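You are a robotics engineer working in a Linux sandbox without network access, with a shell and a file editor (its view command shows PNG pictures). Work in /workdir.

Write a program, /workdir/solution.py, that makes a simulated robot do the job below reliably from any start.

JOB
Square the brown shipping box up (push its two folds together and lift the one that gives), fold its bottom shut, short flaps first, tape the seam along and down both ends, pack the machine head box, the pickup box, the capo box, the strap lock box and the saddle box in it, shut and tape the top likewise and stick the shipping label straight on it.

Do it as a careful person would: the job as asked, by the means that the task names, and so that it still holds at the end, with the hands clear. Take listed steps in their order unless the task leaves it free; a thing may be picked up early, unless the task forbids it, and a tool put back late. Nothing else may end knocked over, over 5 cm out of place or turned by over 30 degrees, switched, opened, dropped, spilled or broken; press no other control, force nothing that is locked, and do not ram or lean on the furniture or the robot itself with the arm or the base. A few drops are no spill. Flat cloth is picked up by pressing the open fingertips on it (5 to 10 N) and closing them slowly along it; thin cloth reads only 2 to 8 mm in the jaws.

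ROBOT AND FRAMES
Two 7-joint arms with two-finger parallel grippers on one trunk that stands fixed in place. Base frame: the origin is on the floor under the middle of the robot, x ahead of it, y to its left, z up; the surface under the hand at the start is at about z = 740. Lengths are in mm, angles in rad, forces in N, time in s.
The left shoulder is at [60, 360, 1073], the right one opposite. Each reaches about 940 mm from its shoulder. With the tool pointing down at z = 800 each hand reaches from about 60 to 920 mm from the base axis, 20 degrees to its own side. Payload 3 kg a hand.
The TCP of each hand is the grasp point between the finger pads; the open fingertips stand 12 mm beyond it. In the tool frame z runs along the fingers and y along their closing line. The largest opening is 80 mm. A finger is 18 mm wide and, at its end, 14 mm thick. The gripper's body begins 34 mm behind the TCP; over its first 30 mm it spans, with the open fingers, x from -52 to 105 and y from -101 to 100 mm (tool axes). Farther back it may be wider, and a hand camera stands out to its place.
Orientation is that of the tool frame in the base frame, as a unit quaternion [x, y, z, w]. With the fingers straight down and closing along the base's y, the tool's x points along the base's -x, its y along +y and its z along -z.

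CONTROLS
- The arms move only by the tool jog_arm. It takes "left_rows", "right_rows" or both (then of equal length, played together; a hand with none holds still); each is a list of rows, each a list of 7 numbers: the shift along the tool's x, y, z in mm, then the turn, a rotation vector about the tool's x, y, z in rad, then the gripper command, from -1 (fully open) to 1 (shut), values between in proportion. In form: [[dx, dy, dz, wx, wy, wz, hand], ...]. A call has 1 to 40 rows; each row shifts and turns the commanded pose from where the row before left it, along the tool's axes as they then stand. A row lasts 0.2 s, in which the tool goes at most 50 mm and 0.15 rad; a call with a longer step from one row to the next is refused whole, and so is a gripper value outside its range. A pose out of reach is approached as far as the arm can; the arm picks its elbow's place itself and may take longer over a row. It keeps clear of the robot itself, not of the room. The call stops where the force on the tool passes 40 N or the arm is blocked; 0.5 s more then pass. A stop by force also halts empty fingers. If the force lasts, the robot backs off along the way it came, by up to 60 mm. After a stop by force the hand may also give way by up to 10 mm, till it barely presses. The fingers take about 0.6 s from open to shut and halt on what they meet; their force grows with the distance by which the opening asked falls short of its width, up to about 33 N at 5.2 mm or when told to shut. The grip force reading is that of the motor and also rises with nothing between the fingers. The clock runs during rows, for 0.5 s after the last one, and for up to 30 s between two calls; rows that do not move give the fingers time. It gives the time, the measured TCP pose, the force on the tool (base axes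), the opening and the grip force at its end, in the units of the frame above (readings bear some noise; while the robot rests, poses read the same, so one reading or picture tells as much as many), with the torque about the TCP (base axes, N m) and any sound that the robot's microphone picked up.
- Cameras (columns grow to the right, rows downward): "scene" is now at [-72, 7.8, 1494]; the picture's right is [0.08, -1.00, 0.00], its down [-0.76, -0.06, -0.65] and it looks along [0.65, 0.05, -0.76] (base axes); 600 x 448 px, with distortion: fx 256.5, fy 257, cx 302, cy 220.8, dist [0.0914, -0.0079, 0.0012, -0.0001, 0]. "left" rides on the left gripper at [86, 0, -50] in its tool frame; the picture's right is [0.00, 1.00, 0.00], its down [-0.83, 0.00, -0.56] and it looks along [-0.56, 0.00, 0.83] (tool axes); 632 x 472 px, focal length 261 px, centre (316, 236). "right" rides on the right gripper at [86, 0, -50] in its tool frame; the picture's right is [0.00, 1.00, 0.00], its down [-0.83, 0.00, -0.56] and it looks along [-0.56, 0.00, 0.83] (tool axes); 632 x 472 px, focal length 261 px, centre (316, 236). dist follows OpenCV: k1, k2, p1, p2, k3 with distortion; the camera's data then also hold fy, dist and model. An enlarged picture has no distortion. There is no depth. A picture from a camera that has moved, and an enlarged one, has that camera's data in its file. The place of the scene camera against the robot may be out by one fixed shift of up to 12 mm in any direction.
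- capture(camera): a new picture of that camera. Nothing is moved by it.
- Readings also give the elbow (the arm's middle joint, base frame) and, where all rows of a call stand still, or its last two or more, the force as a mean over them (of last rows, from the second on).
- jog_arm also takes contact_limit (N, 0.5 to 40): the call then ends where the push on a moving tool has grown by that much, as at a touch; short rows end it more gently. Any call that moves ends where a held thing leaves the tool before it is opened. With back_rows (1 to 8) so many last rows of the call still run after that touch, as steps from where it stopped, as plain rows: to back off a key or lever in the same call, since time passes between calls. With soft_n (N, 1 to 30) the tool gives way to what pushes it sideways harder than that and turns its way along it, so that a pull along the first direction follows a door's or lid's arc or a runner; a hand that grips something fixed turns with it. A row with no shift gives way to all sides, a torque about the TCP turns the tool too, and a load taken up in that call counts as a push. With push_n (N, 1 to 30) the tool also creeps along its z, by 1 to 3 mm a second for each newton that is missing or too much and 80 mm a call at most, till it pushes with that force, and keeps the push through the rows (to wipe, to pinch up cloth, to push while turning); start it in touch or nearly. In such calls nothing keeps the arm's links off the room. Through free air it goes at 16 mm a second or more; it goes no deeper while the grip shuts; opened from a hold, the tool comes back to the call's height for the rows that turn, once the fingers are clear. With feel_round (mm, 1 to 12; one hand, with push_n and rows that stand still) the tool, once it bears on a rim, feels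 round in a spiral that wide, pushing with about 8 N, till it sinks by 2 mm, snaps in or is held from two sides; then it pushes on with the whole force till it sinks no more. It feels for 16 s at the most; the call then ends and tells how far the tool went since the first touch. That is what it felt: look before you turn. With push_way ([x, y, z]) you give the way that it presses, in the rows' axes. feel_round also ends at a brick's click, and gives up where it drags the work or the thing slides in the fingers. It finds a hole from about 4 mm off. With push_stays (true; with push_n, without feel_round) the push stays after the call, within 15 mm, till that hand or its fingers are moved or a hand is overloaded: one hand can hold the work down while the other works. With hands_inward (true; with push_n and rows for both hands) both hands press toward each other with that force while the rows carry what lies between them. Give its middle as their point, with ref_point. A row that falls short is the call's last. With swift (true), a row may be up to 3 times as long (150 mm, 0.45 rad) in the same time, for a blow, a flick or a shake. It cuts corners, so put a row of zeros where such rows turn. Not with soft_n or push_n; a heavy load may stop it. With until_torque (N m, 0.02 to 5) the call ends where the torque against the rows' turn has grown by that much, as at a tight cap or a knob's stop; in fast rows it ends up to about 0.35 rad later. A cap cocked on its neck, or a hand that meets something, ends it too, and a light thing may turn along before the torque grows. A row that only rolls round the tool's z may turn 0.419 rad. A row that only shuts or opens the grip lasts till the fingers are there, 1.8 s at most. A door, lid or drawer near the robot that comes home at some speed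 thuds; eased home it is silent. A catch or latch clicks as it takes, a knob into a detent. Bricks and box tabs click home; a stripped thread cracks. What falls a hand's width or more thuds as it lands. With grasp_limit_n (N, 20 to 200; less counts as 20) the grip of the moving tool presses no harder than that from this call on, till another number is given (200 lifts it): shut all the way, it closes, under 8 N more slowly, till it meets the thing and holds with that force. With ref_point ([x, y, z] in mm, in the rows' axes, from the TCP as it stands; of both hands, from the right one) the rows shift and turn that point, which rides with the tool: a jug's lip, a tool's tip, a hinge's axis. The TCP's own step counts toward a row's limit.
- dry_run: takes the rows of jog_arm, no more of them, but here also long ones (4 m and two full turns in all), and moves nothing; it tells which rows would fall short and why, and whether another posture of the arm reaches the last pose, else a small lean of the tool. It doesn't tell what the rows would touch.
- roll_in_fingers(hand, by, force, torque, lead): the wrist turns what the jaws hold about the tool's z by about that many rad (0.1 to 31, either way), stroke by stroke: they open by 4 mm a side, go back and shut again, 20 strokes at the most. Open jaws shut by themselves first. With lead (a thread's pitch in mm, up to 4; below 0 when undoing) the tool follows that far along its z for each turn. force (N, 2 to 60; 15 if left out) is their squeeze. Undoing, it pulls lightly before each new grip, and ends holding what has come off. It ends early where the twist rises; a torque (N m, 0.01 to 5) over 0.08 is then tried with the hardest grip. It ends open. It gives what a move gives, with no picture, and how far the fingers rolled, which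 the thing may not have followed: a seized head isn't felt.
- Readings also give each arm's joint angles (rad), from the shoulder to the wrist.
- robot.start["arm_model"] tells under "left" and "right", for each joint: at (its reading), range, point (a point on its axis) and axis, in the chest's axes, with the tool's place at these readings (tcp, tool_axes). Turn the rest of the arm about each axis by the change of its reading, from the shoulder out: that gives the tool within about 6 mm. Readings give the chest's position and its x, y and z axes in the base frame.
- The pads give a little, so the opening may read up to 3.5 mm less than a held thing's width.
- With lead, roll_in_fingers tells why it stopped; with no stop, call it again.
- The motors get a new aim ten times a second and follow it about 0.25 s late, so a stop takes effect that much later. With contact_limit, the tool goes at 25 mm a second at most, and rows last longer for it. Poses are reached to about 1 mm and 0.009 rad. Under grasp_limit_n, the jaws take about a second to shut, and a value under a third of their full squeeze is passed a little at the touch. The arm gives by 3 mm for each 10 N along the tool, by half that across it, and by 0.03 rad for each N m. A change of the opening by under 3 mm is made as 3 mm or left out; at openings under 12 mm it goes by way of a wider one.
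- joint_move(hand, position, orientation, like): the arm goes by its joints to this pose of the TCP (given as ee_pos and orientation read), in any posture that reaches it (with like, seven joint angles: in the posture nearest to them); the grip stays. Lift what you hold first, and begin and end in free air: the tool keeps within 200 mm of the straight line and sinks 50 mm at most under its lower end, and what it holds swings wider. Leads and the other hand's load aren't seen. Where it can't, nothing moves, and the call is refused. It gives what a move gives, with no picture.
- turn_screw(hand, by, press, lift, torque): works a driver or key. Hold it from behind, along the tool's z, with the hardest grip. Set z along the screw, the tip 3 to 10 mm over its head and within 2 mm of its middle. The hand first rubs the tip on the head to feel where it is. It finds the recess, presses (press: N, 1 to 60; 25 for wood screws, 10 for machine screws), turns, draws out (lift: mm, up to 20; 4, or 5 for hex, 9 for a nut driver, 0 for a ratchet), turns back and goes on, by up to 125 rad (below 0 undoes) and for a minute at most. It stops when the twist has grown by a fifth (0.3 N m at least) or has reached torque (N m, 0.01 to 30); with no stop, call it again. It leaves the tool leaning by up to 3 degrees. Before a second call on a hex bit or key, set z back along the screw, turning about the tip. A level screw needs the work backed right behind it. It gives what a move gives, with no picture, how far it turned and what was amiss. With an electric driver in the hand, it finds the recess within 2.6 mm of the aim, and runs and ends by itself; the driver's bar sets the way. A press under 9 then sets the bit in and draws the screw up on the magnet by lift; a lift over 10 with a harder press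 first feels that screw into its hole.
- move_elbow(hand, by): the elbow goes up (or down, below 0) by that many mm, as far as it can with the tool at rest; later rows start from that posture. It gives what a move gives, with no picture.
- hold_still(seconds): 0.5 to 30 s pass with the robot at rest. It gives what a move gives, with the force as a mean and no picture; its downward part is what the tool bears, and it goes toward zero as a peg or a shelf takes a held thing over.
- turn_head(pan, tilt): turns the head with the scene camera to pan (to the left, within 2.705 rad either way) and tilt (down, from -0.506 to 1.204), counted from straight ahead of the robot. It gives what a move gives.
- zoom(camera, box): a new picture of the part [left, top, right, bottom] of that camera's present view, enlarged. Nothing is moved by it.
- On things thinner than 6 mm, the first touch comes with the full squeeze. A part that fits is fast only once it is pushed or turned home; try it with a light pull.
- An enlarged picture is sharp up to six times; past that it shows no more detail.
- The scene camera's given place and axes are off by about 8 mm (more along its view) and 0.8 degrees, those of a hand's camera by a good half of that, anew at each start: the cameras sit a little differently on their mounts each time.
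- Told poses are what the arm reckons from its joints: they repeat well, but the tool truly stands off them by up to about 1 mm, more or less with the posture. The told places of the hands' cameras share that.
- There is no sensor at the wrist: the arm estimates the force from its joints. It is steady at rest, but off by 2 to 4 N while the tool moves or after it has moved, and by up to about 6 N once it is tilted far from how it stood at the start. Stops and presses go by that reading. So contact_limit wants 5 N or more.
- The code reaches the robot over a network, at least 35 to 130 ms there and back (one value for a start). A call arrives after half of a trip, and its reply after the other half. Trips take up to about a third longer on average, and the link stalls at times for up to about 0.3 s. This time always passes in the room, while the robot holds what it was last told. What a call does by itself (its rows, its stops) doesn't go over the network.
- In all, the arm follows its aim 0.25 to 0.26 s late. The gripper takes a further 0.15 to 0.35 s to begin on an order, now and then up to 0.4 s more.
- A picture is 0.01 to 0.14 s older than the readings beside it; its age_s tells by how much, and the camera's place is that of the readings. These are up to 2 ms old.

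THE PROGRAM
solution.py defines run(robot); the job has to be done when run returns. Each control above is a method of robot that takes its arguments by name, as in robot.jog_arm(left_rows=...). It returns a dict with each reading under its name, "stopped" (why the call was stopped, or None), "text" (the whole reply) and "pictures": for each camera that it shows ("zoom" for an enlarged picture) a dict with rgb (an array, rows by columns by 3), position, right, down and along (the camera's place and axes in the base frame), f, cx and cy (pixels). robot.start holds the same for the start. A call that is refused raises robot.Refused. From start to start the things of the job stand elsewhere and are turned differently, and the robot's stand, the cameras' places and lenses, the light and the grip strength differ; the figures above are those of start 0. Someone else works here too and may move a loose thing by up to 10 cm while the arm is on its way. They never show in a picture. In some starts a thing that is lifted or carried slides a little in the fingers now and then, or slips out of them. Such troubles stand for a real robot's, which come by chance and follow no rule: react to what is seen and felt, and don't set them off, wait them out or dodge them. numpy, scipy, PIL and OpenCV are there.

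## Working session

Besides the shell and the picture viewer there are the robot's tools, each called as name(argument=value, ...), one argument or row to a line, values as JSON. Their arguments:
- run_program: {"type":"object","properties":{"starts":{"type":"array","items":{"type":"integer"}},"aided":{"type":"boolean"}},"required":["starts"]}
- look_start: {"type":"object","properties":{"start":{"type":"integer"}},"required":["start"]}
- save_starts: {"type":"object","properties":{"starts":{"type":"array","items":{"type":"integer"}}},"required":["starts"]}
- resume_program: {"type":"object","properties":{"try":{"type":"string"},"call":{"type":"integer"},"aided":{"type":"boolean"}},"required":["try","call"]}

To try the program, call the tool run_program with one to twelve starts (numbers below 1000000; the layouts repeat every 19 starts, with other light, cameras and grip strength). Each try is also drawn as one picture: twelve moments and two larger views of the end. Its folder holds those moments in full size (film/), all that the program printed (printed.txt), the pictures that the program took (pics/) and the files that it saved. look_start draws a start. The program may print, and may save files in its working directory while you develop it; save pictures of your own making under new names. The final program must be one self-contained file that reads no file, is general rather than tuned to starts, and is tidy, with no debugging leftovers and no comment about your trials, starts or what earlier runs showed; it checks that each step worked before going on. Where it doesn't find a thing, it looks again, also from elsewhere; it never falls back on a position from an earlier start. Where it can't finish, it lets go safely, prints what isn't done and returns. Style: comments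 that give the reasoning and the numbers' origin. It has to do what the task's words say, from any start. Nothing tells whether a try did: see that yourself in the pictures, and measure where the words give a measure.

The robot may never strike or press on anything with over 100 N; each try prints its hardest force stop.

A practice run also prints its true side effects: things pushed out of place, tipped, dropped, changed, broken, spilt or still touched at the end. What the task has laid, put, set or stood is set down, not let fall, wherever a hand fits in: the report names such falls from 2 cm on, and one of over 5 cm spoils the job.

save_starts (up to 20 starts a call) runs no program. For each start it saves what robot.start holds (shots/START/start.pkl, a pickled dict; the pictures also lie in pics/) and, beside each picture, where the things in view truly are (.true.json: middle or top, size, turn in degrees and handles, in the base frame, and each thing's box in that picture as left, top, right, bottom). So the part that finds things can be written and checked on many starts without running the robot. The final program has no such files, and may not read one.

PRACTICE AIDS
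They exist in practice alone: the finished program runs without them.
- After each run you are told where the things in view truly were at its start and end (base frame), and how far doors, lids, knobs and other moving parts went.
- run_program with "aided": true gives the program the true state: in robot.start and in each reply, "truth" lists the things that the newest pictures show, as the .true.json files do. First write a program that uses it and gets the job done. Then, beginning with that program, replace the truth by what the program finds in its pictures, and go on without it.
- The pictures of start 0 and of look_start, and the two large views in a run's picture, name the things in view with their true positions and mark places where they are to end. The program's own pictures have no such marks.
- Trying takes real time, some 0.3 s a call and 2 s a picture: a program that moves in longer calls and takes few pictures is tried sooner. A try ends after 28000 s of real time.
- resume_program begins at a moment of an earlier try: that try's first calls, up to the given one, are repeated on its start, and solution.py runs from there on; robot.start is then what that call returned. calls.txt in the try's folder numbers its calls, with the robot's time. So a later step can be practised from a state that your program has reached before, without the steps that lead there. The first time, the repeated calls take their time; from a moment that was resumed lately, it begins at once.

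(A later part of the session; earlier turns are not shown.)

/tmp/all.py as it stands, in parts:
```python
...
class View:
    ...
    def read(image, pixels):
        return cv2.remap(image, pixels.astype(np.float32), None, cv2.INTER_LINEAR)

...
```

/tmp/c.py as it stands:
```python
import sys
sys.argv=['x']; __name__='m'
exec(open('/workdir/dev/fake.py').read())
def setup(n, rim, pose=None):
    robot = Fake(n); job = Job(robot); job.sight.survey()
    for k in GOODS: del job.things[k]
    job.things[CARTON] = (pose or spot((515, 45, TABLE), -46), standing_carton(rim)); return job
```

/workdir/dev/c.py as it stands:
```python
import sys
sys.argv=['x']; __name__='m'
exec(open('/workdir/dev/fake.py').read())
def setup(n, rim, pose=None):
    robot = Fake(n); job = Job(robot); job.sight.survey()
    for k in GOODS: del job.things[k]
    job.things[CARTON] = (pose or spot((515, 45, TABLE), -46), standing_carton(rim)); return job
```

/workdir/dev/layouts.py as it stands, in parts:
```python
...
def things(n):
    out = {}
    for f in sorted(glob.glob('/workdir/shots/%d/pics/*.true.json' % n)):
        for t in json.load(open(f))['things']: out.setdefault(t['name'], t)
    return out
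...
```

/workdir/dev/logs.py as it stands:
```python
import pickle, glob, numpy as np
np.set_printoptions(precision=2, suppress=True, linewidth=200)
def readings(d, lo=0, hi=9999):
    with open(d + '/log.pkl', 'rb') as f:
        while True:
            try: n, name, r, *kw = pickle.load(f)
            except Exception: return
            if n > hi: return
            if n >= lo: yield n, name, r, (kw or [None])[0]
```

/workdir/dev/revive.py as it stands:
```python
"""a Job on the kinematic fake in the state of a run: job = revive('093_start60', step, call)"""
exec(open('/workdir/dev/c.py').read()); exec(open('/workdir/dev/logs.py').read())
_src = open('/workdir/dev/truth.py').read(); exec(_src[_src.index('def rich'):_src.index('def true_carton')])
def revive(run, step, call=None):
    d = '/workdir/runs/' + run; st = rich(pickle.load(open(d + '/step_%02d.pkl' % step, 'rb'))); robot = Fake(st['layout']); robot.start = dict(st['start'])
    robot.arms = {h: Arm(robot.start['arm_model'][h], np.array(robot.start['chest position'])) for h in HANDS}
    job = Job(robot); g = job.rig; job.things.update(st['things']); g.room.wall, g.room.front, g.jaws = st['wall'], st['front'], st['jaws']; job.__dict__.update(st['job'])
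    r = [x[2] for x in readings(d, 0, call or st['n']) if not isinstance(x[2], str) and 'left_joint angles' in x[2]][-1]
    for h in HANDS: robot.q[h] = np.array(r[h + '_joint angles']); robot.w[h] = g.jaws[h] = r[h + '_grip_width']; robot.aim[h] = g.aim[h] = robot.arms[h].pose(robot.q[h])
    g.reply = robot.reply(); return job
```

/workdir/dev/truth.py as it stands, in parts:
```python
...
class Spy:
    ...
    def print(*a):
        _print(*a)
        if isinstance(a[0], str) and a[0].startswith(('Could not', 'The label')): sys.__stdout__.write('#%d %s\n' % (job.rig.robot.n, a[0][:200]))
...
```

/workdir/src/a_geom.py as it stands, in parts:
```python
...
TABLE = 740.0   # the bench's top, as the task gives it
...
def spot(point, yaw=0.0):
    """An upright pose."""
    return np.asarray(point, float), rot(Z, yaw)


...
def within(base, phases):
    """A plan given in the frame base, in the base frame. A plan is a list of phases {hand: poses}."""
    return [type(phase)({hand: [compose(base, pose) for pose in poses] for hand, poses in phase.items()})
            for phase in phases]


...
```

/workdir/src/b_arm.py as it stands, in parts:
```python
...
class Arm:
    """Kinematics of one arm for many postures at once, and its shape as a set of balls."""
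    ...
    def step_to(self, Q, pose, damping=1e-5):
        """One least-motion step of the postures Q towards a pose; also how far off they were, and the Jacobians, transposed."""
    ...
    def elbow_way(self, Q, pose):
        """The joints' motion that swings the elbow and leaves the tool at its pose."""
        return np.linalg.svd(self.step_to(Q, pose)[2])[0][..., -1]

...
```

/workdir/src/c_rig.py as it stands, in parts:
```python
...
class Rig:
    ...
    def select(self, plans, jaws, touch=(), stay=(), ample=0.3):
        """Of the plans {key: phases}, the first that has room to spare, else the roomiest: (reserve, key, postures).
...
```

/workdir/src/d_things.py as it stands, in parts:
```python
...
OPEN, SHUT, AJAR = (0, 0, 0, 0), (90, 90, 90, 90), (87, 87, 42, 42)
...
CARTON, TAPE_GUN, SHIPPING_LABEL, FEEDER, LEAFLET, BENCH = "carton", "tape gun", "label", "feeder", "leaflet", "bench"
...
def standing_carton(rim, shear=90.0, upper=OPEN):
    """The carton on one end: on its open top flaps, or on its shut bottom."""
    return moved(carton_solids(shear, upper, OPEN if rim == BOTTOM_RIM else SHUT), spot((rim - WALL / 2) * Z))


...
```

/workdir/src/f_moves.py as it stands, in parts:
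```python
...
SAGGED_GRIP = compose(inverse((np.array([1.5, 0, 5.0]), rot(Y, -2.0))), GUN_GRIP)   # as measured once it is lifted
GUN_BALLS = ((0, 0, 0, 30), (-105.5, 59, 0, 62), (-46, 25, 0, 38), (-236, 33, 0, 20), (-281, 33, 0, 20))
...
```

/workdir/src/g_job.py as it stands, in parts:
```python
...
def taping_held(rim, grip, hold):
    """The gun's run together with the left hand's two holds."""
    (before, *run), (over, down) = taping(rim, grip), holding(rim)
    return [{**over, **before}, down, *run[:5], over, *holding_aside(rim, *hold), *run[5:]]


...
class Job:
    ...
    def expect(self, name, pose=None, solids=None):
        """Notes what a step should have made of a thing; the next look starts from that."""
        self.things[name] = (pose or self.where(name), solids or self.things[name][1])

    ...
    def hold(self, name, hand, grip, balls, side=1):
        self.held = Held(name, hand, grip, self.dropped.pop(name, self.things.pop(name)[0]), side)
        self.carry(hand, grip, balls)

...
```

View /workdir/runs/103_start96/film.png

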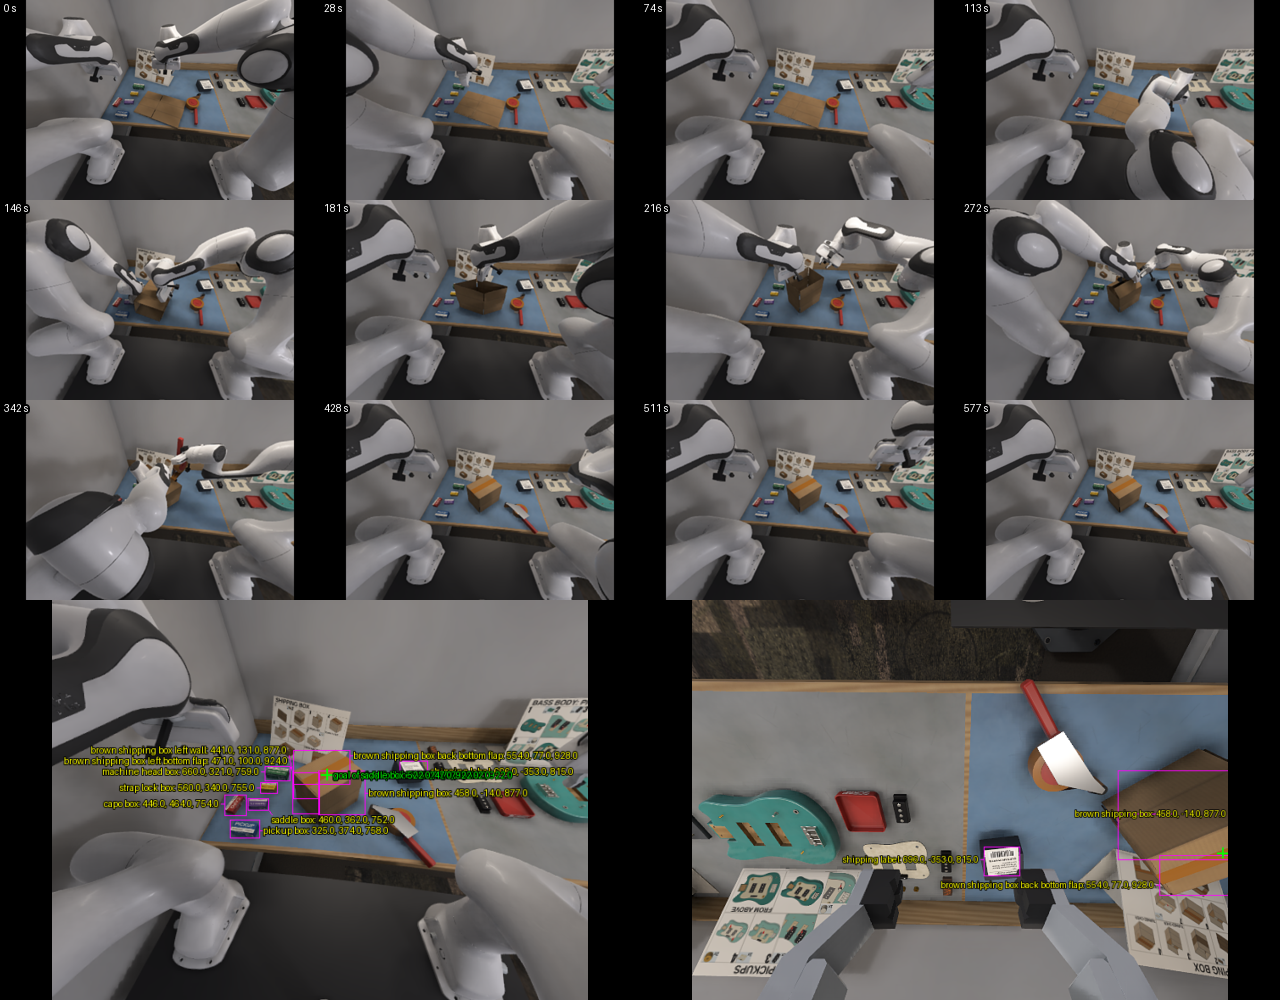

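```bash
cd /workdir && cat > /tmp/b.py <<'E'
exec(open('dev/logs.py').read())
import numpy as np, glob, os
np.set_printoptions(precision=0, suppress=True, linewidth=200)
tot=0
for d in sorted(glob.glob('runs/0[89]*_start*')+glob.glob('runs/1*_start*')):
    if not os.path.exists(d+'/log.pkl'): continue
    try: R=[x for x in readings(d,0,9999) if not isinstance(x[2],str)]
    except Exception as e: continue
    tot+=1
    for i,(n,name,r,kw) in enumerate(R):
        if r.get('stopped') and 'left the tool' in str(r['stopped']):
            h='right' if 'right' in r['text'].split('stopped')[1][:20] else 'left'
            p=[x[2] for x in R[:i] if h+'_grip_width' in x[2]][-1]
            g=[t for x in R[i:i+30] for t in x[2].get('truth',[]) if 'gun' in t['name']]
            w=p[h+'_grip_width']
            print(d[5:],n,name,h,'w',w,'from',np.array(p[h+'_ee_pos']),'at',np.array(r[h+'_ee_pos']),(g[0]['centre'],g[0]['yaw'],g[0]['tilt']) if g and 20<w<24 else '')
print(tot)
E
python3 /tmp/b.py; cat src/d_things.py
```

```text
084_start59 331 joint_move left w 46.9 from [361. 570. 836.] at [529. 460. 947.] 
084_start59 584 jog_arm right w 22.1 from [ 460. -171.  766.] at [ 461. -170.  887.] ([496.0, -190.0, 769.0], -3.0, 0)
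086_start61 435 joint_move left w 41.0 from [674. 402. 830.] at [ 749.  279. 1089.] 
086_start68 279 jog_arm right w 22.1 from [ 432. -230.  766.] at [ 433. -230.  905.] ([451.0, -246.0, 769.0], 6.0, 0)
092_start62 406 jog_arm left w 41.3 from [564. 380. 862.] at [536. 380. 795.] 
092_start68 82 joint_move left w 45.0 from [ 646. -109.  837.] at [661. -67. 840.] 
092_start72 418 jog_arm left w 43.2 from [728. 167. 764.] at [727. 167. 824.] 
093_start62 437 joint_move left w 40.9 from [504. 379. 830.] at [ 565.  164. 1063.] 
096_start61 222 jog_arm right w 22.0 from [ 508. -235.  895.] at [ 506. -234.  805.] ([543.0, -197.0, 769.0], -2.0, 0)
096_start61 416 joint_move left w 47.0 from [402. 356. 836.] at [491. 336. 929.] 
100_start82 454 jog_arm left w 43.0 from [515. 376. 765.] at [515. 376. 825.] 
100_start84 474 jog_arm left w 42.8 from [654. 295. 765.] at [654. 295. 825.] 
100_start86 174 jog_arm right w 21.9 from [ 508. -234.  766.] at [ 508. -234.  906.] ([534.0, -216.0, 769.0], -15.0, 0)
100_start86 400 joint_move left w 47.0 from [534. 371. 836.] at [569. 293. 894.] 
103_start96 243 joint_move right w 22.0 from [ 658.  -22. 1266.] at [ 396. -267.  896.] ([378.0, -276.0, 768.0], 37.0, 176)
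90


# ---------------------------------------------------------------- the things and their measures

# The carton, measured in close pictures. Its creases lie on the inner faces. Its frame stands on the
# bench under its middle, x along the seam. The short flaps' creases are one board lower than the long ones'.
BOARD, FLAP, WALL = 3.6, 86.0, 101.0
HALF_LONG, HALF_SHORT = 115.0, 86.0
BOTTOM_RIM = FLAP + WALL   # height of the long flaps' creases while it stands bottom up, on its top flaps
TOP_RIM = BOARD + WALL     # and once it stands on its shut bottom
# Fold angles of the two short and the two long flaps at one end: upright, taped down, and sprung back.
OPEN, SHUT, AJAR = (0, 0, 0, 0), (90, 90, 90, 90), (87, 87, 42, 42)
FLAT = 2.4                 # the angle between its walls as it lies at first
CARTON, TAPE_GUN, SHIPPING_LABEL, FEEDER, LEAFLET, BENCH = "carton", "tape gun", "label", "feeder", "leaflet", "bench"

# The blue mat on the bench, about its middle. A wall runs along its left edge and one along its back,
# a wooden rim along its front, and loose guitar parts lie to its right.
MAT_HALF = np.array([384.0, 495.0])
MAT = [Solid((0, 0, -0.1), (*MAT_HALF, 0.1), "mat"),
       Solid((-MAT_HALF[0] - 100, 0, -1), (100, 700, 0.5), "brown", vague=True),
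       Solid((0, MAT_HALF[1] + 18, 150), (MAT_HALF[0], 10, 150), "white", vague=True),
       Solid((MAT_HALF[0] + 50, 0, 500), (50, 900, 500)), Solid((0, -MAT_HALF[1] - 245, 25), (MAT_HALF[0], 200, 25))]


class SmallBox(namedtuple("SmallBox", "length width height colour")):
    """One of the boxes to be packed. Its frame lies under its middle, x along its length."""

    def solids(self):
        colour = self.colour + " white grey"   # it has a white label, which is grey in shadow
        return [Solid((0, 0, self.height / 2), np.divide(self[:3], 2), colour)]

    def tipped(self, angle):
        """At 90 it lies on a long side; the sizes in between let a fit find its way from one to the other."""
        change = (self.width - self.height) * angle / 90
        return self._replace(width=self.width - change, height=self.height + change)


# In the order of the task.
GOODS = {"machine head box": SmallBox(110, 50, 38, "green"), "pickup box": SmallBox(96, 48, 36, "blue"),
         "capo box": SmallBox(90, 40, 28, "red"), "strap lock box": SmallBox(70, 42, 30, "yellow"),
         "saddle box": SmallBox(80, 44, 25, "purple")}

# The tape gun lies on its side. Its frame: the middle of the roller, x from the handle to the nose, z up.
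ROLLER, GUN_HALF = 12.0, 29.0
BLADE = np.array([-10.5, 25.5, 0.0])
GUN = [Solid((-105.5, 59.5, 0), (54, 54, 24), "orange brown", round=True),
       Solid((-105.5, 59.5, 0), (38, 38, 24.5), "red", round=True),
       Solid((-229.5, 33, 0), (64.3, 9.7, 14.5), "red"),
       Solid((0, 0, 0), (ROLLER, ROLLER, 25), "black", round=True, vague=True),
       Solid((-85, 30, -22), (85, 35, 7))]

# The label lies on its feeder. Its frame: its middle, x from the end that juts out to the other one.
# It bends at every quarter of its length; the first bend is at the feeder's edge.
LABEL_HALF, STRIP, FEEDER_HEIGHT = np.array([57.0, 46.0]), 28.5, 75.0
LABEL, LOOSE_LABEL = ([Solid((0, 0, 0), (*LABEL_HALF, 0.2), "white"),
                       Solid((30, 0, -FEEDER_HEIGHT / 2 - 1), (53.5, 59, FEEDER_HEIGHT / 2 - 1), "black", vague=loose)]
                      for loose in (False, True))   # once touched, it may have slid along the feeder

# The leaflet is an A3 board that leans back on a prop. Its frame: the middle of its foot, y to the back.
# It is white before a white wall: only its lowest part stands out, against the mat before it and beside it.
LEANING = rot(X, -27)
LEAFLET_BOARD = [Solid(LEANING @ [0, 2, 35], (210, 2, 35), "white", LEANING),
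                 Solid(LEANING @ [0, 2, 183.5], (210, 2, 113.5), "white", LEANING, vague=True),
                 Solid(LEANING @ [0, 22, 190], (218, 28, 115), None, LEANING),
                 Solid((0, -14, 0), (210, 8, 0.1), "mat", vague=True),
                 *[Solid((x, 40, 0), (10, 40, 0.1), "mat", vague=True) for x in (-235, 235)]]


def carton_solids(shear=90.0, upper=OPEN, lower=OPEN):
    """The carton's twelve boards about its middle, z along its walls; shear is the angle between those."""
    across = rot(Z, shear) @ X
    solids = []
    for along, half, to_wall, high, kind in ((across, HALF_SHORT, HALF_LONG * X, WALL / 2 - BOARD, 0),
                                             (X, HALF_LONG, HALF_SHORT * across, WALL / 2, 1)):
        for k, side in enumerate((-1, 1), 2 * kind):
            out = np.cross(Z, along) * side * (1 if kind else -1)
            middle = side * to_wall
            solids.append(Solid(middle + BOARD / 2 * out, (half, BOARD / 2, high), "brown", frame(Z, along)))
            for end, angle in ((1, upper[k]), (-1, lower[k])):
                way = end * cos(angle) * Z - sin(angle) * out
                face = cos(angle) * out + end * sin(angle) * Z
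                solids.append(Solid(middle + end * high * Z + FLAP / 2 * way + BOARD / 2 * face,
                                    (half - BOARD, BOARD / 2, FLAP / 2), "brown", frame(way, along)))
    return solids


def moved(solids, pose):
    return [Solid(place(pose, s.pose[0]), s.half, s.colour, pose[1] @ s.pose[1], s.round, s.vague) for s in solids]


def lying_carton(shear):
    """The carton on a long wall. The frame is under the left fold's middle, x towards the right fold."""
    middle = np.array([HALF_LONG + HALF_SHORT * cos(shear), 0, BOARD + HALF_SHORT * sin(shear)])
    solids = moved(carton_solids(shear), (middle, rot(X, 90)))
    for solid in solids[3:9]:   # the two lower walls, with their flaps, lie in the upper ones' black shadow
        solid.vague = shear < 12
    return solids


def standing_carton(rim, shear=90.0, upper=OPEN):
    """The carton on one end: on its open top flaps, or on its shut bottom."""
    return moved(carton_solids(shear, upper, OPEN if rim == BOTTOM_RIM else SHUT), spot((rim - WALL / 2) * Z))


# What is sought on the bench, the large things first, and by how much each may be turned. The flat
# carton lies with its folds to the left and the right; a small box is the same when turned half round.
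THINGS = {CARTON: (lying_carton(FLAT), 45), LEAFLET: (LEAFLET_BOARD, 22), TAPE_GUN: (GUN, 180),
          SHIPPING_LABEL: (LABEL, 180), **{name: (box.solids(), 90) for name, box in GOODS.items()}}
```

```bash
cd /workdir && cat > /tmp/map.py <<'E'
import sys; ARG=sys.argv[1]
exec(open('dev/revive.py').read())
import numpy as np, time
job = revive('103_start95', 6, 195); rig = job.rig
for g in list(job.things):
    if g!=CARTON and g!=TAPE_GUN: job.things.pop(g,None)
job.hold(TAPE_GUN,'right',SAGGED_GRIP,GUN_BALLS)
_p=Arm.postures
def fine(self,pose,near,rng):
    Q=_p(self,pose,near,rng)
    if not len(Q) or self is not rig.planner.arms['right']: return Q
    w=self.elbow_way(Q,pose); Q=np.vstack([Q,Q+0.06*w,Q-0.06*w])
    for _ in range(2): Q=self.step_to(Q,pose)[0]
    return Q
Arm.postures=fine
rim=eval(ARG)
for x in (467,515,563,611):
  for y in (81,45,9,-27):
    row=[]
    for yaw in range(-38,-63,-3):
        pose=spot((x,y,TABLE),yaw); job.expect(CARTON,pose,standing_carton(rim,upper=SHUT))
        r=rig.select({h:within(pose,taping_held(rim,SAGGED_GRIP,h)) for h in ((-40,40),(0,40))},{'left':80,'right':22},[CARTON])[0]
        row.append('%5.2f'%r if r>-1 else '  .  ')
    print(x,'%3d'%y,' '.join(row),flush=True)
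E
(python3 /tmp/map.py BOTTOM_RIM > /tmp/o1.txt & python3 /tmp/map.py TOP_RIM > /tmp/o2.txt; wait; echo "          -38   -41   -44   -47   -50   -53   -56   -59   -62"; cat /tmp/o1.txt; echo; cat /tmp/o2.txt)
```

```text
          -38   -41   -44   -47   -50   -53   -56   -59   -62
467  81 -0.04   .     .     .     .     .     .     .     .  
467  45  0.26  0.64  0.38 -0.34   .     .     .     .     .  
467   9  0.24  0.22  0.31  0.60  0.12   .     .     .     .  
467 -27  0.02  0.21  0.54  0.25  0.64  0.46 -0.10   .     .  
515  81  0.34  0.11   .     .     .     .     .     .     .  
515  45  0.26  0.52  0.22 -0.27   .     .     .     .     .  
515   9 -0.24   .    0.34  0.32  0.07 -0.35   .     .     .  
515 -27   .     .   -0.14 -0.00  0.42  0.49  0.10 -0.34   .  
563  81  0.02  0.09 -0.30   .     .     .     .     .     .  
563  45 -0.00  0.19  0.43  0.06 -0.41   .     .     .     .  
563   9 -0.22 -0.00  0.33  0.61  0.58  0.08 -0.18 -0.45   .  
563 -27   .   -0.23  0.03  0.36  0.62  0.64  0.62  0.41  0.17
611  81 -0.20  0.17  0.32 -0.00 -0.21 -0.33 -0.40 -0.29 -0.38
611  45   .   -0.00  0.12  0.36  0.52  0.22  0.10  0.13  0.17
611   9   .   -0.21 -0.00  0.28  0.56  0.39  0.64  0.64  0.56
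611 -27   .     .   -0.22  0.03  0.34  0.55  0.64  0.64  0.13

467  81   .   -0.35   .     .     .     .     .     .     .  
467  45  0.05  0.42  0.63  0.14   .     .     .     .     .  
467   9   .    0.22  0.60  0.64  0.64  0.24   .     .     .  
467 -27   .     .    0.11  0.64  0.64  0.64  0.53  0.19   .  
515  81   .    0.07 -0.01   .     .     .     .     .     .  
515  45   .     .    0.49  0.64 -0.17   .     .     .     .  
515   9   .     .   -0.01  0.64  0.64  0.64 -0.13   .     .  
515 -27   .     .     .    0.13  0.64  0.64  0.64  0.64  0.37
563  81   .     .     .    0.02   .     .     .     .     .  
563  45   .     .     .    0.12  0.64  0.28 -0.29   .     .  
563   9   .     .     .     .    0.51  0.64  0.64  0.64  0.64
563 -27   .     .     .     .    0.00  0.64  0.64  0.64  0.64
611  81   .     .     .     .   -0.03  0.64  0.64  0.38  0.13
611  45   .     .     .     .     .    0.64  0.64  0.64  0.64
611   9   .     .     .     .     .    0.17  0.64  0.64  0.64
611 -27   .     .     .     .     .     .    0.51  0.64  0.61
```

```bash
cd /workdir && cat src/e_sight.py
```

```text
# ---------------------------------------------------------------- seeing
# A thing is found roughly by its colours; then its model's outline is drawn onto the edges in the pictures.

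# Each colour as log(red / blue), log(green / the two) and log brightness, less those of the bench's mat.
# That takes out each camera's cast and exposure. Brightness counts little, because of shadows.
COLOURS = {"mat": [(0, 0, -0.2)], "brown": [(0.87, 0.03, -0.3)], "orange": [(1.48, 0.15, -0.1)],
           "yellow": [(1.48, 0.36, 0), (1.04, 0.22, -0.6)], "red": [(1.4, -0.44, -0.3), (1.1, -0.4, -1.0)],
           "green": [(0.16, 0.34, -0.7)], "blue": [(-0.48, 0, -0.7)], "purple": [(0.09, -0.36, -0.3), (0, -0.27, -1.0)],
           "white": [(0.38, 0, 0.45)], "grey": [(0.4, -0.02, -0.4)], "black": [(0.17, -0.03, -1.1), (0.24, -0.02, -0.5)]}
COLOUR_WEIGHTS = np.float32([16, 32, 4])

# How far a thing may be off in x, y, z (mm) and about them (degrees): on the bench, and between the pads.
ON_BENCH, IN_HAND = (15, 15, 0, 0, 0, 6), (6, 0, 6, 0, 6, 0)
CAMERA_ERRORS = {"scene": (11, 11, 14, 0.8, 0.8, 0.8), **{hand: (4, 4, 6, 0.5, 0.5, 0.5) for hand in HANDS}}
# By how much, in mm, a camera's picture may still be off once its error is known.
CAMERA_PLAY = {"scene": 2.5, **dict.fromkeys(HANDS, 0.8)}
# The share of a thing's outline that has to be found, and that at which the search for it ends.
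SEEN, SURE = 0.5, 0.8
STRAY = 120.0   # how far someone else may have moved a thing, with a margin


def camera_pose(picture):
    axes = np.column_stack([picture["right"], picture["down"], picture["along"]])
    return np.array(picture["position"], float), Rotation.from_matrix(axes).as_matrix()


def nudged(pose, by):
    return compose(pose, (by[:3], Rotation.from_rotvec(by[3:6], degrees=True).as_matrix()))


def tints(rgb):
    red, green, blue = np.moveaxis(np.log(rgb + 8.0), -1, 0)
    return np.stack([red - blue, green - (red + blue) / 2, (red + green + blue) / 3], axis=-1)


class Unknown:
    """Values that a fit varies, with what is expected of them; a spread of 0 holds one fixed."""

    def __init__(self, values, spreads):
        self.expected, self.spreads = np.array(values, float), np.array(spreads, float)
        self.values = self.expected.copy()


class Model(Unknown):
    """A thing in a fit: how far it is off a pose, and the angles that its shape is made from."""

    def __init__(self, name, pose, shape, angles=(), free=ON_BENCH):
        super().__init__([0] * 6 + [*angles], [*free] + [15] * len(angles))
        self.name, self.start, self.shape = name, pose, shape
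        self.shown = self.matched = 0.0   # how much of its outline should show, and how much was found there

    def pose(self):
        return nudged(self.start, self.values)

    def solids(self):
        return self.shape(*self.values[6:])

    def share(self):
        return self.matched / (self.shown + 20)


class View:
    """A picture without distortion, with its colours told apart and the arms' balls at that moment."""

    def __init__(self, camera, picture, error, mat, balls):
        self.camera, self.told, self.error, self.balls = camera, camera_pose(picture), error, balls
        self.f, self.centre = picture["f"], np.array([picture["cx"], picture["cy"]]) - 0.5
        self.rgb = cv2.GaussianBlur(picture["rgb"].astype(np.float32), (0, 0), 0.8)
        self.size = np.array(self.rgb.shape[1::-1])
        found = (tints(self.rgb) - mat).astype(np.float32)
        like = [sum(np.exp(-np.sqrt((found - tint) ** 2 @ COLOUR_WEIGHTS ** 2)) for tint in np.float32(shades))
                for shades in COLOURS.values()]
        self.maps = dict(zip(COLOURS, np.uint8(like / np.sum(like, axis=0) * 255 + 0.5)))

    def pose(self):
        return nudged(self.told, self.error.values)

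    def pixels(self, points):
        points = local(self.pose(), points)
        return self.centre + self.f * points[..., :2] / np.maximum(points[..., 2:], 1e-3)

    def map(self, colour):
        """How surely each pixel has one of the colours named."""
        return sum(self.maps[word].astype(np.float32) for word in colour.split()) / 255

    @staticmethod
    def read(image, pixels):
        return cv2.remap(image, pixels.astype(np.float32), None, cv2.INTER_LINEAR)

    def shows(self, points):
        """Whether points are in the picture and not behind an arm."""
        eye, axes = self.pose()
        depth = np.linalg.norm(points - eye, axis=1, keepdims=True)
        pixels, centres, radii = self.pixels(points), self.balls[:, :3] - eye, self.balls[:, 3]
        along = (points - eye) / depth @ centres.T
        nearest = np.clip(along, 0, depth - 10)
        return (np.all((pixels > 6) & (pixels < self.size - 7), axis=1) & ((points - eye) @ axes[:, 2] > 20)
                & np.all(nearest * (nearest - 2 * along) + (centres ** 2).sum(axis=1) > radii ** 2, axis=1))

    def outline(self, solids, others, spacing):
        """Points at which the solids should show against another colour.

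        For each: its part, its place in that, its pixel, the outward normal, the mm of a pixel, the edge's direction.
        """
        parts = [(k, *solid.edges(spacing)) for k, solid in enumerate(solids) if not solid.vague]
        part = np.concatenate([[k] * len(own) for k, own, _ in parts]).astype(int)
        own = np.vstack([own / solids[k].half for k, own, _ in parts])
        points = np.vstack([place(solids[k].pose, own) for k, own, _ in parts])
        along = np.vstack([along @ solids[k].pose[1].T for k, _, along in parts])
        eye, axes = self.pose()
        depth = np.linalg.norm(points - eye, axis=1)
        rays = (points - eye) / depth[:, None]
        across = np.cross(rays, along)
        sine = np.linalg.norm(across, axis=1)
        across /= sine[:, None] + 1e-9
        pixels, scale = self.pixels(points), (points - eye) @ axes[:, 2] / self.f
        # Just inside the edge the part itself has to be met first, and for a few pixels outside nothing like it.
        everything = solids + others
        words = [set((solid.colour or "").split()) for solid in everything]
        alike = np.array([[bool(a & b) for b in words] + [False] for a in words[:len(solids)]])
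        sides, usable = np.zeros(len(part)), self.shows(points) & (sine > 0.35)
        for side in (-1, 1):
            good = usable.copy()
            for offset in (-0.3, 0.3, 1 + 3 * scale):
                ways = rays + side * (offset / depth)[:, None] * across
                reach = np.array([solid.hits(eye, ways) for solid in everything] + [np.full(len(part), 9e3)])
                first = reach.argmin(axis=0)
                good &= (first == part if np.all(offset < 0)
                         else ~alike[part, first] & (reach.min(axis=0) > depth - 3 - 2 * offset))
            sides[good] = side
        run = self.pixels(points + along) - pixels
        normals = run[:, ::-1] * [1, -1] / (np.linalg.norm(run, axis=1, keepdims=True) + 1e-9)
        normals *= np.sign(((self.pixels(points + sides[:, None] * across) - pixels) * normals).sum(1))[:, None]
        return [values[sides != 0] for values in (part, own, pixels, normals, scale, along @ axes)]

    def steps_along(self, colour, pixels, normals, reach):
        """Where, within reach pixels along the normals, the colour ends: the offsets, and whether it clearly does."""
        offsets = np.arange(-math.ceil(reach.max()) - 5, math.ceil(reach.max()) + 6)
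        lines = pixels[:, None] + offsets[:, None] * normals[:, None]
        sums = np.cumsum(self.read(self.map(colour), lines), axis=1)
        drop = (2 * sums[:, 4:-4] - sums[:, :-8] - sums[:, 8:]) / 4
        offsets = offsets[4:-4] + 0.5
        drop *= np.all((lines > 0) & (lines < self.size - 1), axis=2)[:, 8:] * (np.abs(offsets) <= reach[:, None] + 1)
        best = (drop * (1 - 0.3 * np.abs(offsets) / (reach[:, None] + 1))).argmax(axis=1)
        found = offsets[best]
        # The edge itself lies where the colours of its two sides are mixed half and half.
        for _ in range(2):
            line = self.read(self.rgb, pixels[:, None] + (found[:, None] + steps(-3, 3, 0.5))[..., None] * normals[:, None])
            rise = np.diff(line, axis=1)
            rise = np.maximum((rise * (line[:, -1] - line[:, 0])[:, None]).sum(axis=2), 1e-3) ** 2
            found = found + rise @ steps(-2.75, 2.75, 0.5) / rise.sum(axis=1)
        return found, drop[np.arange(len(best)), best] > 0.4


def fit(views, models, things, reaches, cameras=()):
    """Draws the models onto the edges in the views, seeking them within less and less mm.

    The cameras' errors given are varied too.
    """
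    unknowns = [(u, i) for u in (*models, *cameras) for i in np.flatnonzero(u.spreads)]
    for reach in reaches:
        placed = {name: moved(solids, pose) for name, (pose, solids) in things.items()}
        placed.update({model.name: moved(model.solids(), model.pose()) for model in models})
        rows, first = [], 0
        for m, model in enumerate(models):
            solids = placed[model.name]
            others = [s for name, parts in placed.items() if name != model.name for s in parts if s.colour]
            spacing = np.clip(np.ptp(corners(ORIGIN, solids), axis=0).max() / 25, 6, 30)
            for v, view in enumerate(views):
                part, own, pixels, normals, scale, along = view.outline(solids, others, spacing)
                for colour in {solids[k].colour for k in part}:
                    k = np.array([solids[k].colour == colour for k in part])
                    off, clear = view.steps_along(colour, pixels[k], normals[k], np.clip(reach / scale[k], 3, 60))
                    # Each edge found puts its point on a plane through the camera.
                    planes = np.cross(np.insert(pixels[k] + off[:, None] * normals[k] - view.centre, 2, view.f, axis=1), along[k])
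                    planes /= np.linalg.norm(planes, axis=1, keepdims=True)
                    rows.append(np.column_stack([[[m, v, spacing]] * k.sum(), first + part[k], clear, scale[k], own[k], planes]))
            first += len(solids)
        rows = np.vstack(rows + [np.zeros((0, 12))])
        m, v, _, part, clear = rows[:, :5].T.astype(int)

        def misses():
            parts = [compose(model.pose(), (s.pose[0], s.pose[1] * s.half)) for model in models for s in model.solids()]
            (p, R), (eye, axes) = ([np.array(x)[k] for x in zip(*poses)]
                                   for poses, k in ((parts, part), ([view.pose() for view in views], v)))
            return np.einsum("na,nab,nb->n", p + np.einsum("nab,nb->na", R, rows[:, 6:9]) - eye, axes, rows[:, 9:])

        miss, slopes = misses(), []
        for u, i in unknowns:   # in units of the spreads
            u.values[i] += 0.01 * u.spreads[i]
            slopes.append((misses() - miss) / 0.01)
            u.values[i] -= 0.01 * u.spreads[i]
        slopes, change = np.array(slopes).T, np.zeros(len(unknowns))
        off = np.array([(u.values[i] - u.expected[i]) / u.spreads[i] for u, i in unknowns])
        # An edge is good to half a pixel and half a mm, and errs alike over some 40 mm.
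        error = np.hypot(0.5, 0.5 * rows[:, 5])
        for tolerance in (reach, reach / 2, *[reach / 4] * 5):
            weights = clear * rows[:, 2] / 40 / error ** 2 / (1 + (miss + slopes @ change) ** 2 / (tolerance ** 2 + error ** 2)) ** 2
            change = -np.linalg.solve(slopes.T * weights @ slopes + np.eye(len(off)), slopes.T @ (weights * miss) + off)
        for (u, i), by in zip(unknowns, change):
            u.values[i] += by * u.spreads[i]
    good = rows[:, 2] * clear * (np.abs(miss + slopes @ change) < 3 * error)
    for k, model in enumerate(models):
        model.shown, model.matched = rows[m == k, 2].sum(), good[m == k].sum()


def likely_poses(views, solids, points, yaws, others=()):
    """The upright poses at those points in which the solids best fill their colours, three that lie apart.

    What the other solids cover in the pictures does not count, and a second colour only close to the first.
    """
    scores = np.zeros((len(yaws), len(points)))
    for view in views:
        free = np.ones(view.rgb.shape[:2], np.float32)
        for solid in others:
            hull = np.clip(view.pixels(solid.corners), -3000, 3000).astype(np.int32)
            cv2.fillConvexPoly(free, cv2.convexHull(hull), 0)
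        near = np.ones([1 + 2 * int(15 * view.f / np.linalg.norm(points.mean(axis=0) - view.told[0]))] * 2)
        for solid in solids:
            first = view.map(solid.colour.split()[0])
            image = np.minimum(view.map(solid.colour), cv2.dilate(cv2.blur(first, (3, 3)), near))
            image = cv2.GaussianBlur(free * (0.3 * first + 0.7 * image), (0, 0), 1.5)
            # Points over its broadest face, the upper one if it lies flat.
            own = grid(np.zeros(3), *((0.95, 0.22) if solid.half.max() > 200 else (0.85, 0.43 if len(solids) < 6 else 0.85)))
            own = own / np.maximum(np.linalg.norm(own, axis=1, keepdims=True) * solid.round / 0.85, 1) + Z
            own = place(solid.pose, np.roll(own, (2 if solid.round else np.argmin(solid.half)) + 1, axis=1) * solid.half)
            for other in solids:   # not those that lie under a part of another colour
                own = own[(other.gaps(own + 0.7 * Z) > 0.7) | (other.colour == solid.colour)]
            for k, yaw in enumerate(yaws):
                scores[k] += view.read(image, view.pixels(points[:, None] + own @ rot(Z, yaw).T)).mean(axis=1)
    poses = []
    for _ in range(3):
        k, i = np.unravel_index(scores.argmax(), scores.shape)
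        poses.append(spot(points[i], yaws[k]))
        scores[np.ix_(np.abs(wrap(yaws - yaws[k])) < 25, np.linalg.norm(points - points[i], axis=1) < 30)] = -1
    return poses


def viewing(hand, mount, point, yaw, distance, tilt):
    """The hand's camera looking at a point from a distance, tilted from straight down towards a heading."""
    camera = rot(Z, yaw) @ rot(Y, 34 - tilt) @ frame(-Z, -X) @ mount[1]   # it looks 34 degrees off the fingers
    return [{hand: [compose((point - distance * camera[:, 2], camera), inverse(mount))]}]


class Sight:
    """Finds the things and keeps the room's record of them true. The head is never turned."""

    def __init__(self, rig):
        self.rig, self.things = rig, rig.room.things
        self.lenses = rig.robot.start["pictures"]
        self.mounts = {hand: compose(inverse(rig.pose(hand)), camera_pose(self.lenses[hand])) for hand in HANDS}
        self.errors = {camera: Unknown([0] * 6, spreads) for camera, spreads in CAMERA_ERRORS.items()}
        self.mats = {}

    def picture(self, camera, points):
        """A camera's picture, enlarged to hold the points; None if they are not in its view."""
        lens = self.lenses[camera]
        pose = camera_pose(lens) if camera == "scene" else compose(self.rig.pose(camera), self.mounts[camera])
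        points = local(nudged(pose, self.errors[camera].values), points)
        rays = points[points[:, 2] > 10, :2] / points[points[:, 2] > 10, 2:]
        if camera == "scene":
            rays = rays * (1 + lens["dist"][0] * (rays ** 2).sum(axis=1, keepdims=True))
        size = np.array(lens["rgb"].shape[1::-1], float)
        pixels = rays * lens["f"] + [lens["cx"], lens["cy"]]
        if np.all((pixels > 0) & (pixels < size), axis=1).sum() < 0.2 * len(points):
            return None
        low, high = np.clip(pixels, 0, size).min(axis=0), np.clip(pixels, 0, size).max(axis=0)
        half = size / 2 * np.clip(((high - low) / size).max() * 1.15 + 0.04, 1 / 6, 1)
        middle = np.clip((low + high) / 2, half, size - half)
        box = [int(v) for v in (*(middle - half), *(middle + half))]
        return self.rig.robot.zoom(camera=camera, box=box)["pictures"]["zoom"]

    def views(self, points, cameras=None):
        """The views of those cameras that have the points before them."""
        found = []
        for camera in cameras or self.mats:
            picture = self.picture(camera, points)
            if picture is None:
                continue
            if camera not in self.mats:   # a camera's first picture is a wide one, with the mat as its bluest part
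                tint = tints(cv2.blur(picture["rgb"].astype(np.float32), (5, 5))).reshape(-1, 3)
                bluest = np.median(tint[tint[:, 0] <= np.percentile(tint[:, 0], 15)], axis=0)
                self.mats[camera] = np.median(tint[np.abs(tint - bluest)[:, :2].max(axis=1) < 0.07], axis=0)
            balls = []
            for hand, q in self.rig.joints().items():
                centres, radii, link = self.rig.planner.arms[hand].balls(q[None], loaded=False)
                balls.append(np.column_stack([centres[0], radii])[(link == 8) | (hand != camera)])
            found.append(View(camera, picture, self.errors[camera], self.mats[camera], np.vstack(balls)))
        return found

    def round_about(self, name, cameras=None):
        """Views of a thing's noted place and of all that it may have been moved to."""
        return self.views(np.vstack([corners(*self.things[name]) + 90 * way for way in (X, -X, Y, -Y)]), cameras)

    def over_bench(self, cameras=None):
        return self.views(self.on_mat(), cameras)

    def on_mat(self):
        points = grid(np.zeros(3), MAT_HALF[1], 10)
        return place(self.things[BENCH][0], points[np.abs(points[:, 0]) < MAT_HALF[0]])

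    def sweep(self, views, name, points):
        """A thing's likely poses with its middle over one of the points."""
        (_, R), solids = self.things[name]
        hull = corners(ORIGIN, solids)
        centred = spot(-np.array([*hull.mean(axis=0)[:2], hull[:, 2].min()]))
        others = [solid for other, (pose, parts) in self.things.items() if other != name
                  for solid in moved(parts, pose) if solid.colour not in (None, "mat")]
        yaws = heading(R[:, 0]) + steps(-THINGS[name][1], THINGS[name][1], 7.5)
        own = [solid for solid in moved(solids, centred) if solid.colour]
        return [compose(pose, centred) for pose in likely_poses(views, own, points, yaws, others)]

    def fit(self, views, model, reaches):
        """Fits one model, with each view given its camera's play."""
        for view in views:
            view.error = Unknown(view.error.values, [CAMERA_PLAY[view.camera]] * 3 + [0] * 3)
        fit(views, [model], self.things, reaches, [view.error for view in views])
        for view in views:
            view.error = self.errors[view.camera]

    def look(self, name, shape=None, guesses=((),), cameras=None):
        """Looks at a thing, and round about if it is not at its noted place. Notes and gives its fit, or gives None.

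        With a shape, the angles that this is made from are measured too, starting from each of the guesses.
        """
        pose, solids = self.things[name]
        views, hull, models = self.round_about(name, cameras), corners(pose, solids), []
        reach = np.clip(np.ptp(hull, axis=0).max() / 12, 16, 32)

        def attempt(pose, angles):
            if not any(model.share() > SURE for model in models):
                models.append(Model(name, pose, shape or (lambda: solids), angles))
                self.fit(views, models[-1], (reach, reach / 2, 5, 3))

        for angles in guesses:
            attempt(pose, angles)
        best = max(models, key=Model.share)
        if best.share() < SURE:
            for other in self.sweep(views, name, grid(np.array([*hull.mean(axis=0)[:2], hull[:, 2].min()]), STRAY, 8)):
                attempt(other, guesses[0])
            # A thing only counts as moved on a clear sight of it: an arm may just hide its noted place.
            best = max([best] + [model for model in models if model.share() > best.share() + 0.1
                                 and model.share() > 0.6 and model.matched > 150], key=Model.share)
        if best.share() > SEEN:
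            best.views, self.things[name] = views, (best.pose(), best.solids())
            return best
        return None

    def scan(self, name, cameras, *form):
        """Looks at the places on the whole bench that are most like a thing; gives its fit or None."""
        noted, found = self.things[name], []
        for pose in self.sweep(self.over_bench(cameras), name, self.on_mat()):
            if not any(model.share() > SURE or apart(pose, model.pose())[0] < 60 for model in found):
                self.things[name] = (pose, noted[1])
                found += filter(None, [self.look(name, *form, cameras=cameras)])
        best = max(found, key=Model.share, default=None)
        self.things[name] = (best.pose(), best.solids()) if best else noted
        return best

    def face(self, hand, point, yaw):
        """Brings a hand's camera high over a point, looking a little towards a heading."""
        self.rig.ready({(turn, tilt): viewing(hand, self.mounts[hand], point, yaw + turn, 350, tilt)
                        for tilt in (25, 35, 15) for turn in (0, 20, -20, 40, -40)}, {})

    def seek(self, name, *form):
        """Searches for a thing with the head, the arms out of its way, and then with each hand from above."""
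        self.rig.park()
        found = self.scan(name, ["scene"], *form)
        for hand, y in zip(HANDS, (250, -150)):
            if not found:
                self.face(hand, np.array([620, y, TABLE + 60]), 0)
                found = self.scan(name, [hand], *form)
        if not found:
            raise Failed(f"the {name} is not to be seen")
        return found

    def find(self, name, *form):
        """Looks at a thing, from elsewhere if need be; gives the angles of its shape."""
        return (self.look(name, *form) or self.seek(name, *form)).values[6:]

    def look_round(self):
        """Brings the record of the loose things up to date, as far as the head sees them; tells whether one has been moved."""
        before = {name: pose for name, (pose, _) in self.things.items() if name in THINGS and name != CARTON}
        for name in before:
            self.look(name, cameras=["scene"])
        return any(apart(pose, self.things[name][0])[0] > 20 for name, pose in before.items())

    def held(self, name, hand, solids, grip):
        """The hand's pose in the frame of the thing it holds, which may have slid or turned between the pads."""
        tool, own = self.rig.pose(hand), moved(solids, inverse(grip))
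        model = Model(name, tool, lambda: own, free=IN_HAND)
        self.fit(self.views(corners(tool, own)), model, (16, 8, 5, 3))
        return compose(grip, compose(inverse(model.pose()), tool)) if model.share() > SEEN else grip

    def survey(self):
        """Finds the bench and all things on it, and works out how each camera truly sits.

        The cameras' told places would be 25 mm off at the bench. Seen by each hand from two sides,
        the flat carton ties all of them to the arms, to about 1 mm.
        """
        rig = self.rig
        rig.park()
        self.things.clear()
        self.things[BENCH] = (spot((700, 40, TABLE)), MAT)
        views = self.over_bench(["scene"])
        pose = likely_poses(views, MAT[:1], grid(self.things[BENCH][0][0], 240), steps(-24, 24, 3))[0]
        models = [Model(BENCH, pose, lambda: MAT, free=(50, 50, 0, 0, 0, 6))]
        fit(views, models, self.things, (120, 60, 30, 12, 6), [self.errors["scene"]])
        if models[0].share() < SEEN:
            raise Failed("the bench is not to be seen")
        self.things[BENCH] = (models[0].pose(), MAT)
        rig.room.bound(models[0].pose(), MAT_HALF)
        for name, (solids, _) in THINGS.items():
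            self.things[name] = (spot(-TABLE * Z, -90), solids)   # out of the way until it is found
            models.append(self.seek(name))
            views += models[-1].views
        folds = place(self.things[CARTON][0], [[30, 0, 0], [370, 0, 0]])
        for hand, point, side in zip(HANDS, folds, (-1, 1)):
            for yaw in (90 * side, -90 * side):
                self.face(hand, point, yaw)
                views += self.over_bench([hand])
        rig.park()
        fit(views, models[1:2], self.things, (35, 20, 10), self.errors.values())
        for model in models:
            fit(views[:1], [model], self.things, (25, 12))
        fit(views, models, self.things, (8, 4, 3), self.errors.values())
        self.things.update({model.name: (model.pose(), model.solids()) for model in models})
        rig.room.bound(models[0].pose(), MAT_HALF)
        for model in models[1:]:
            if model.share() < SEEN:
                self.find(model.name)
```

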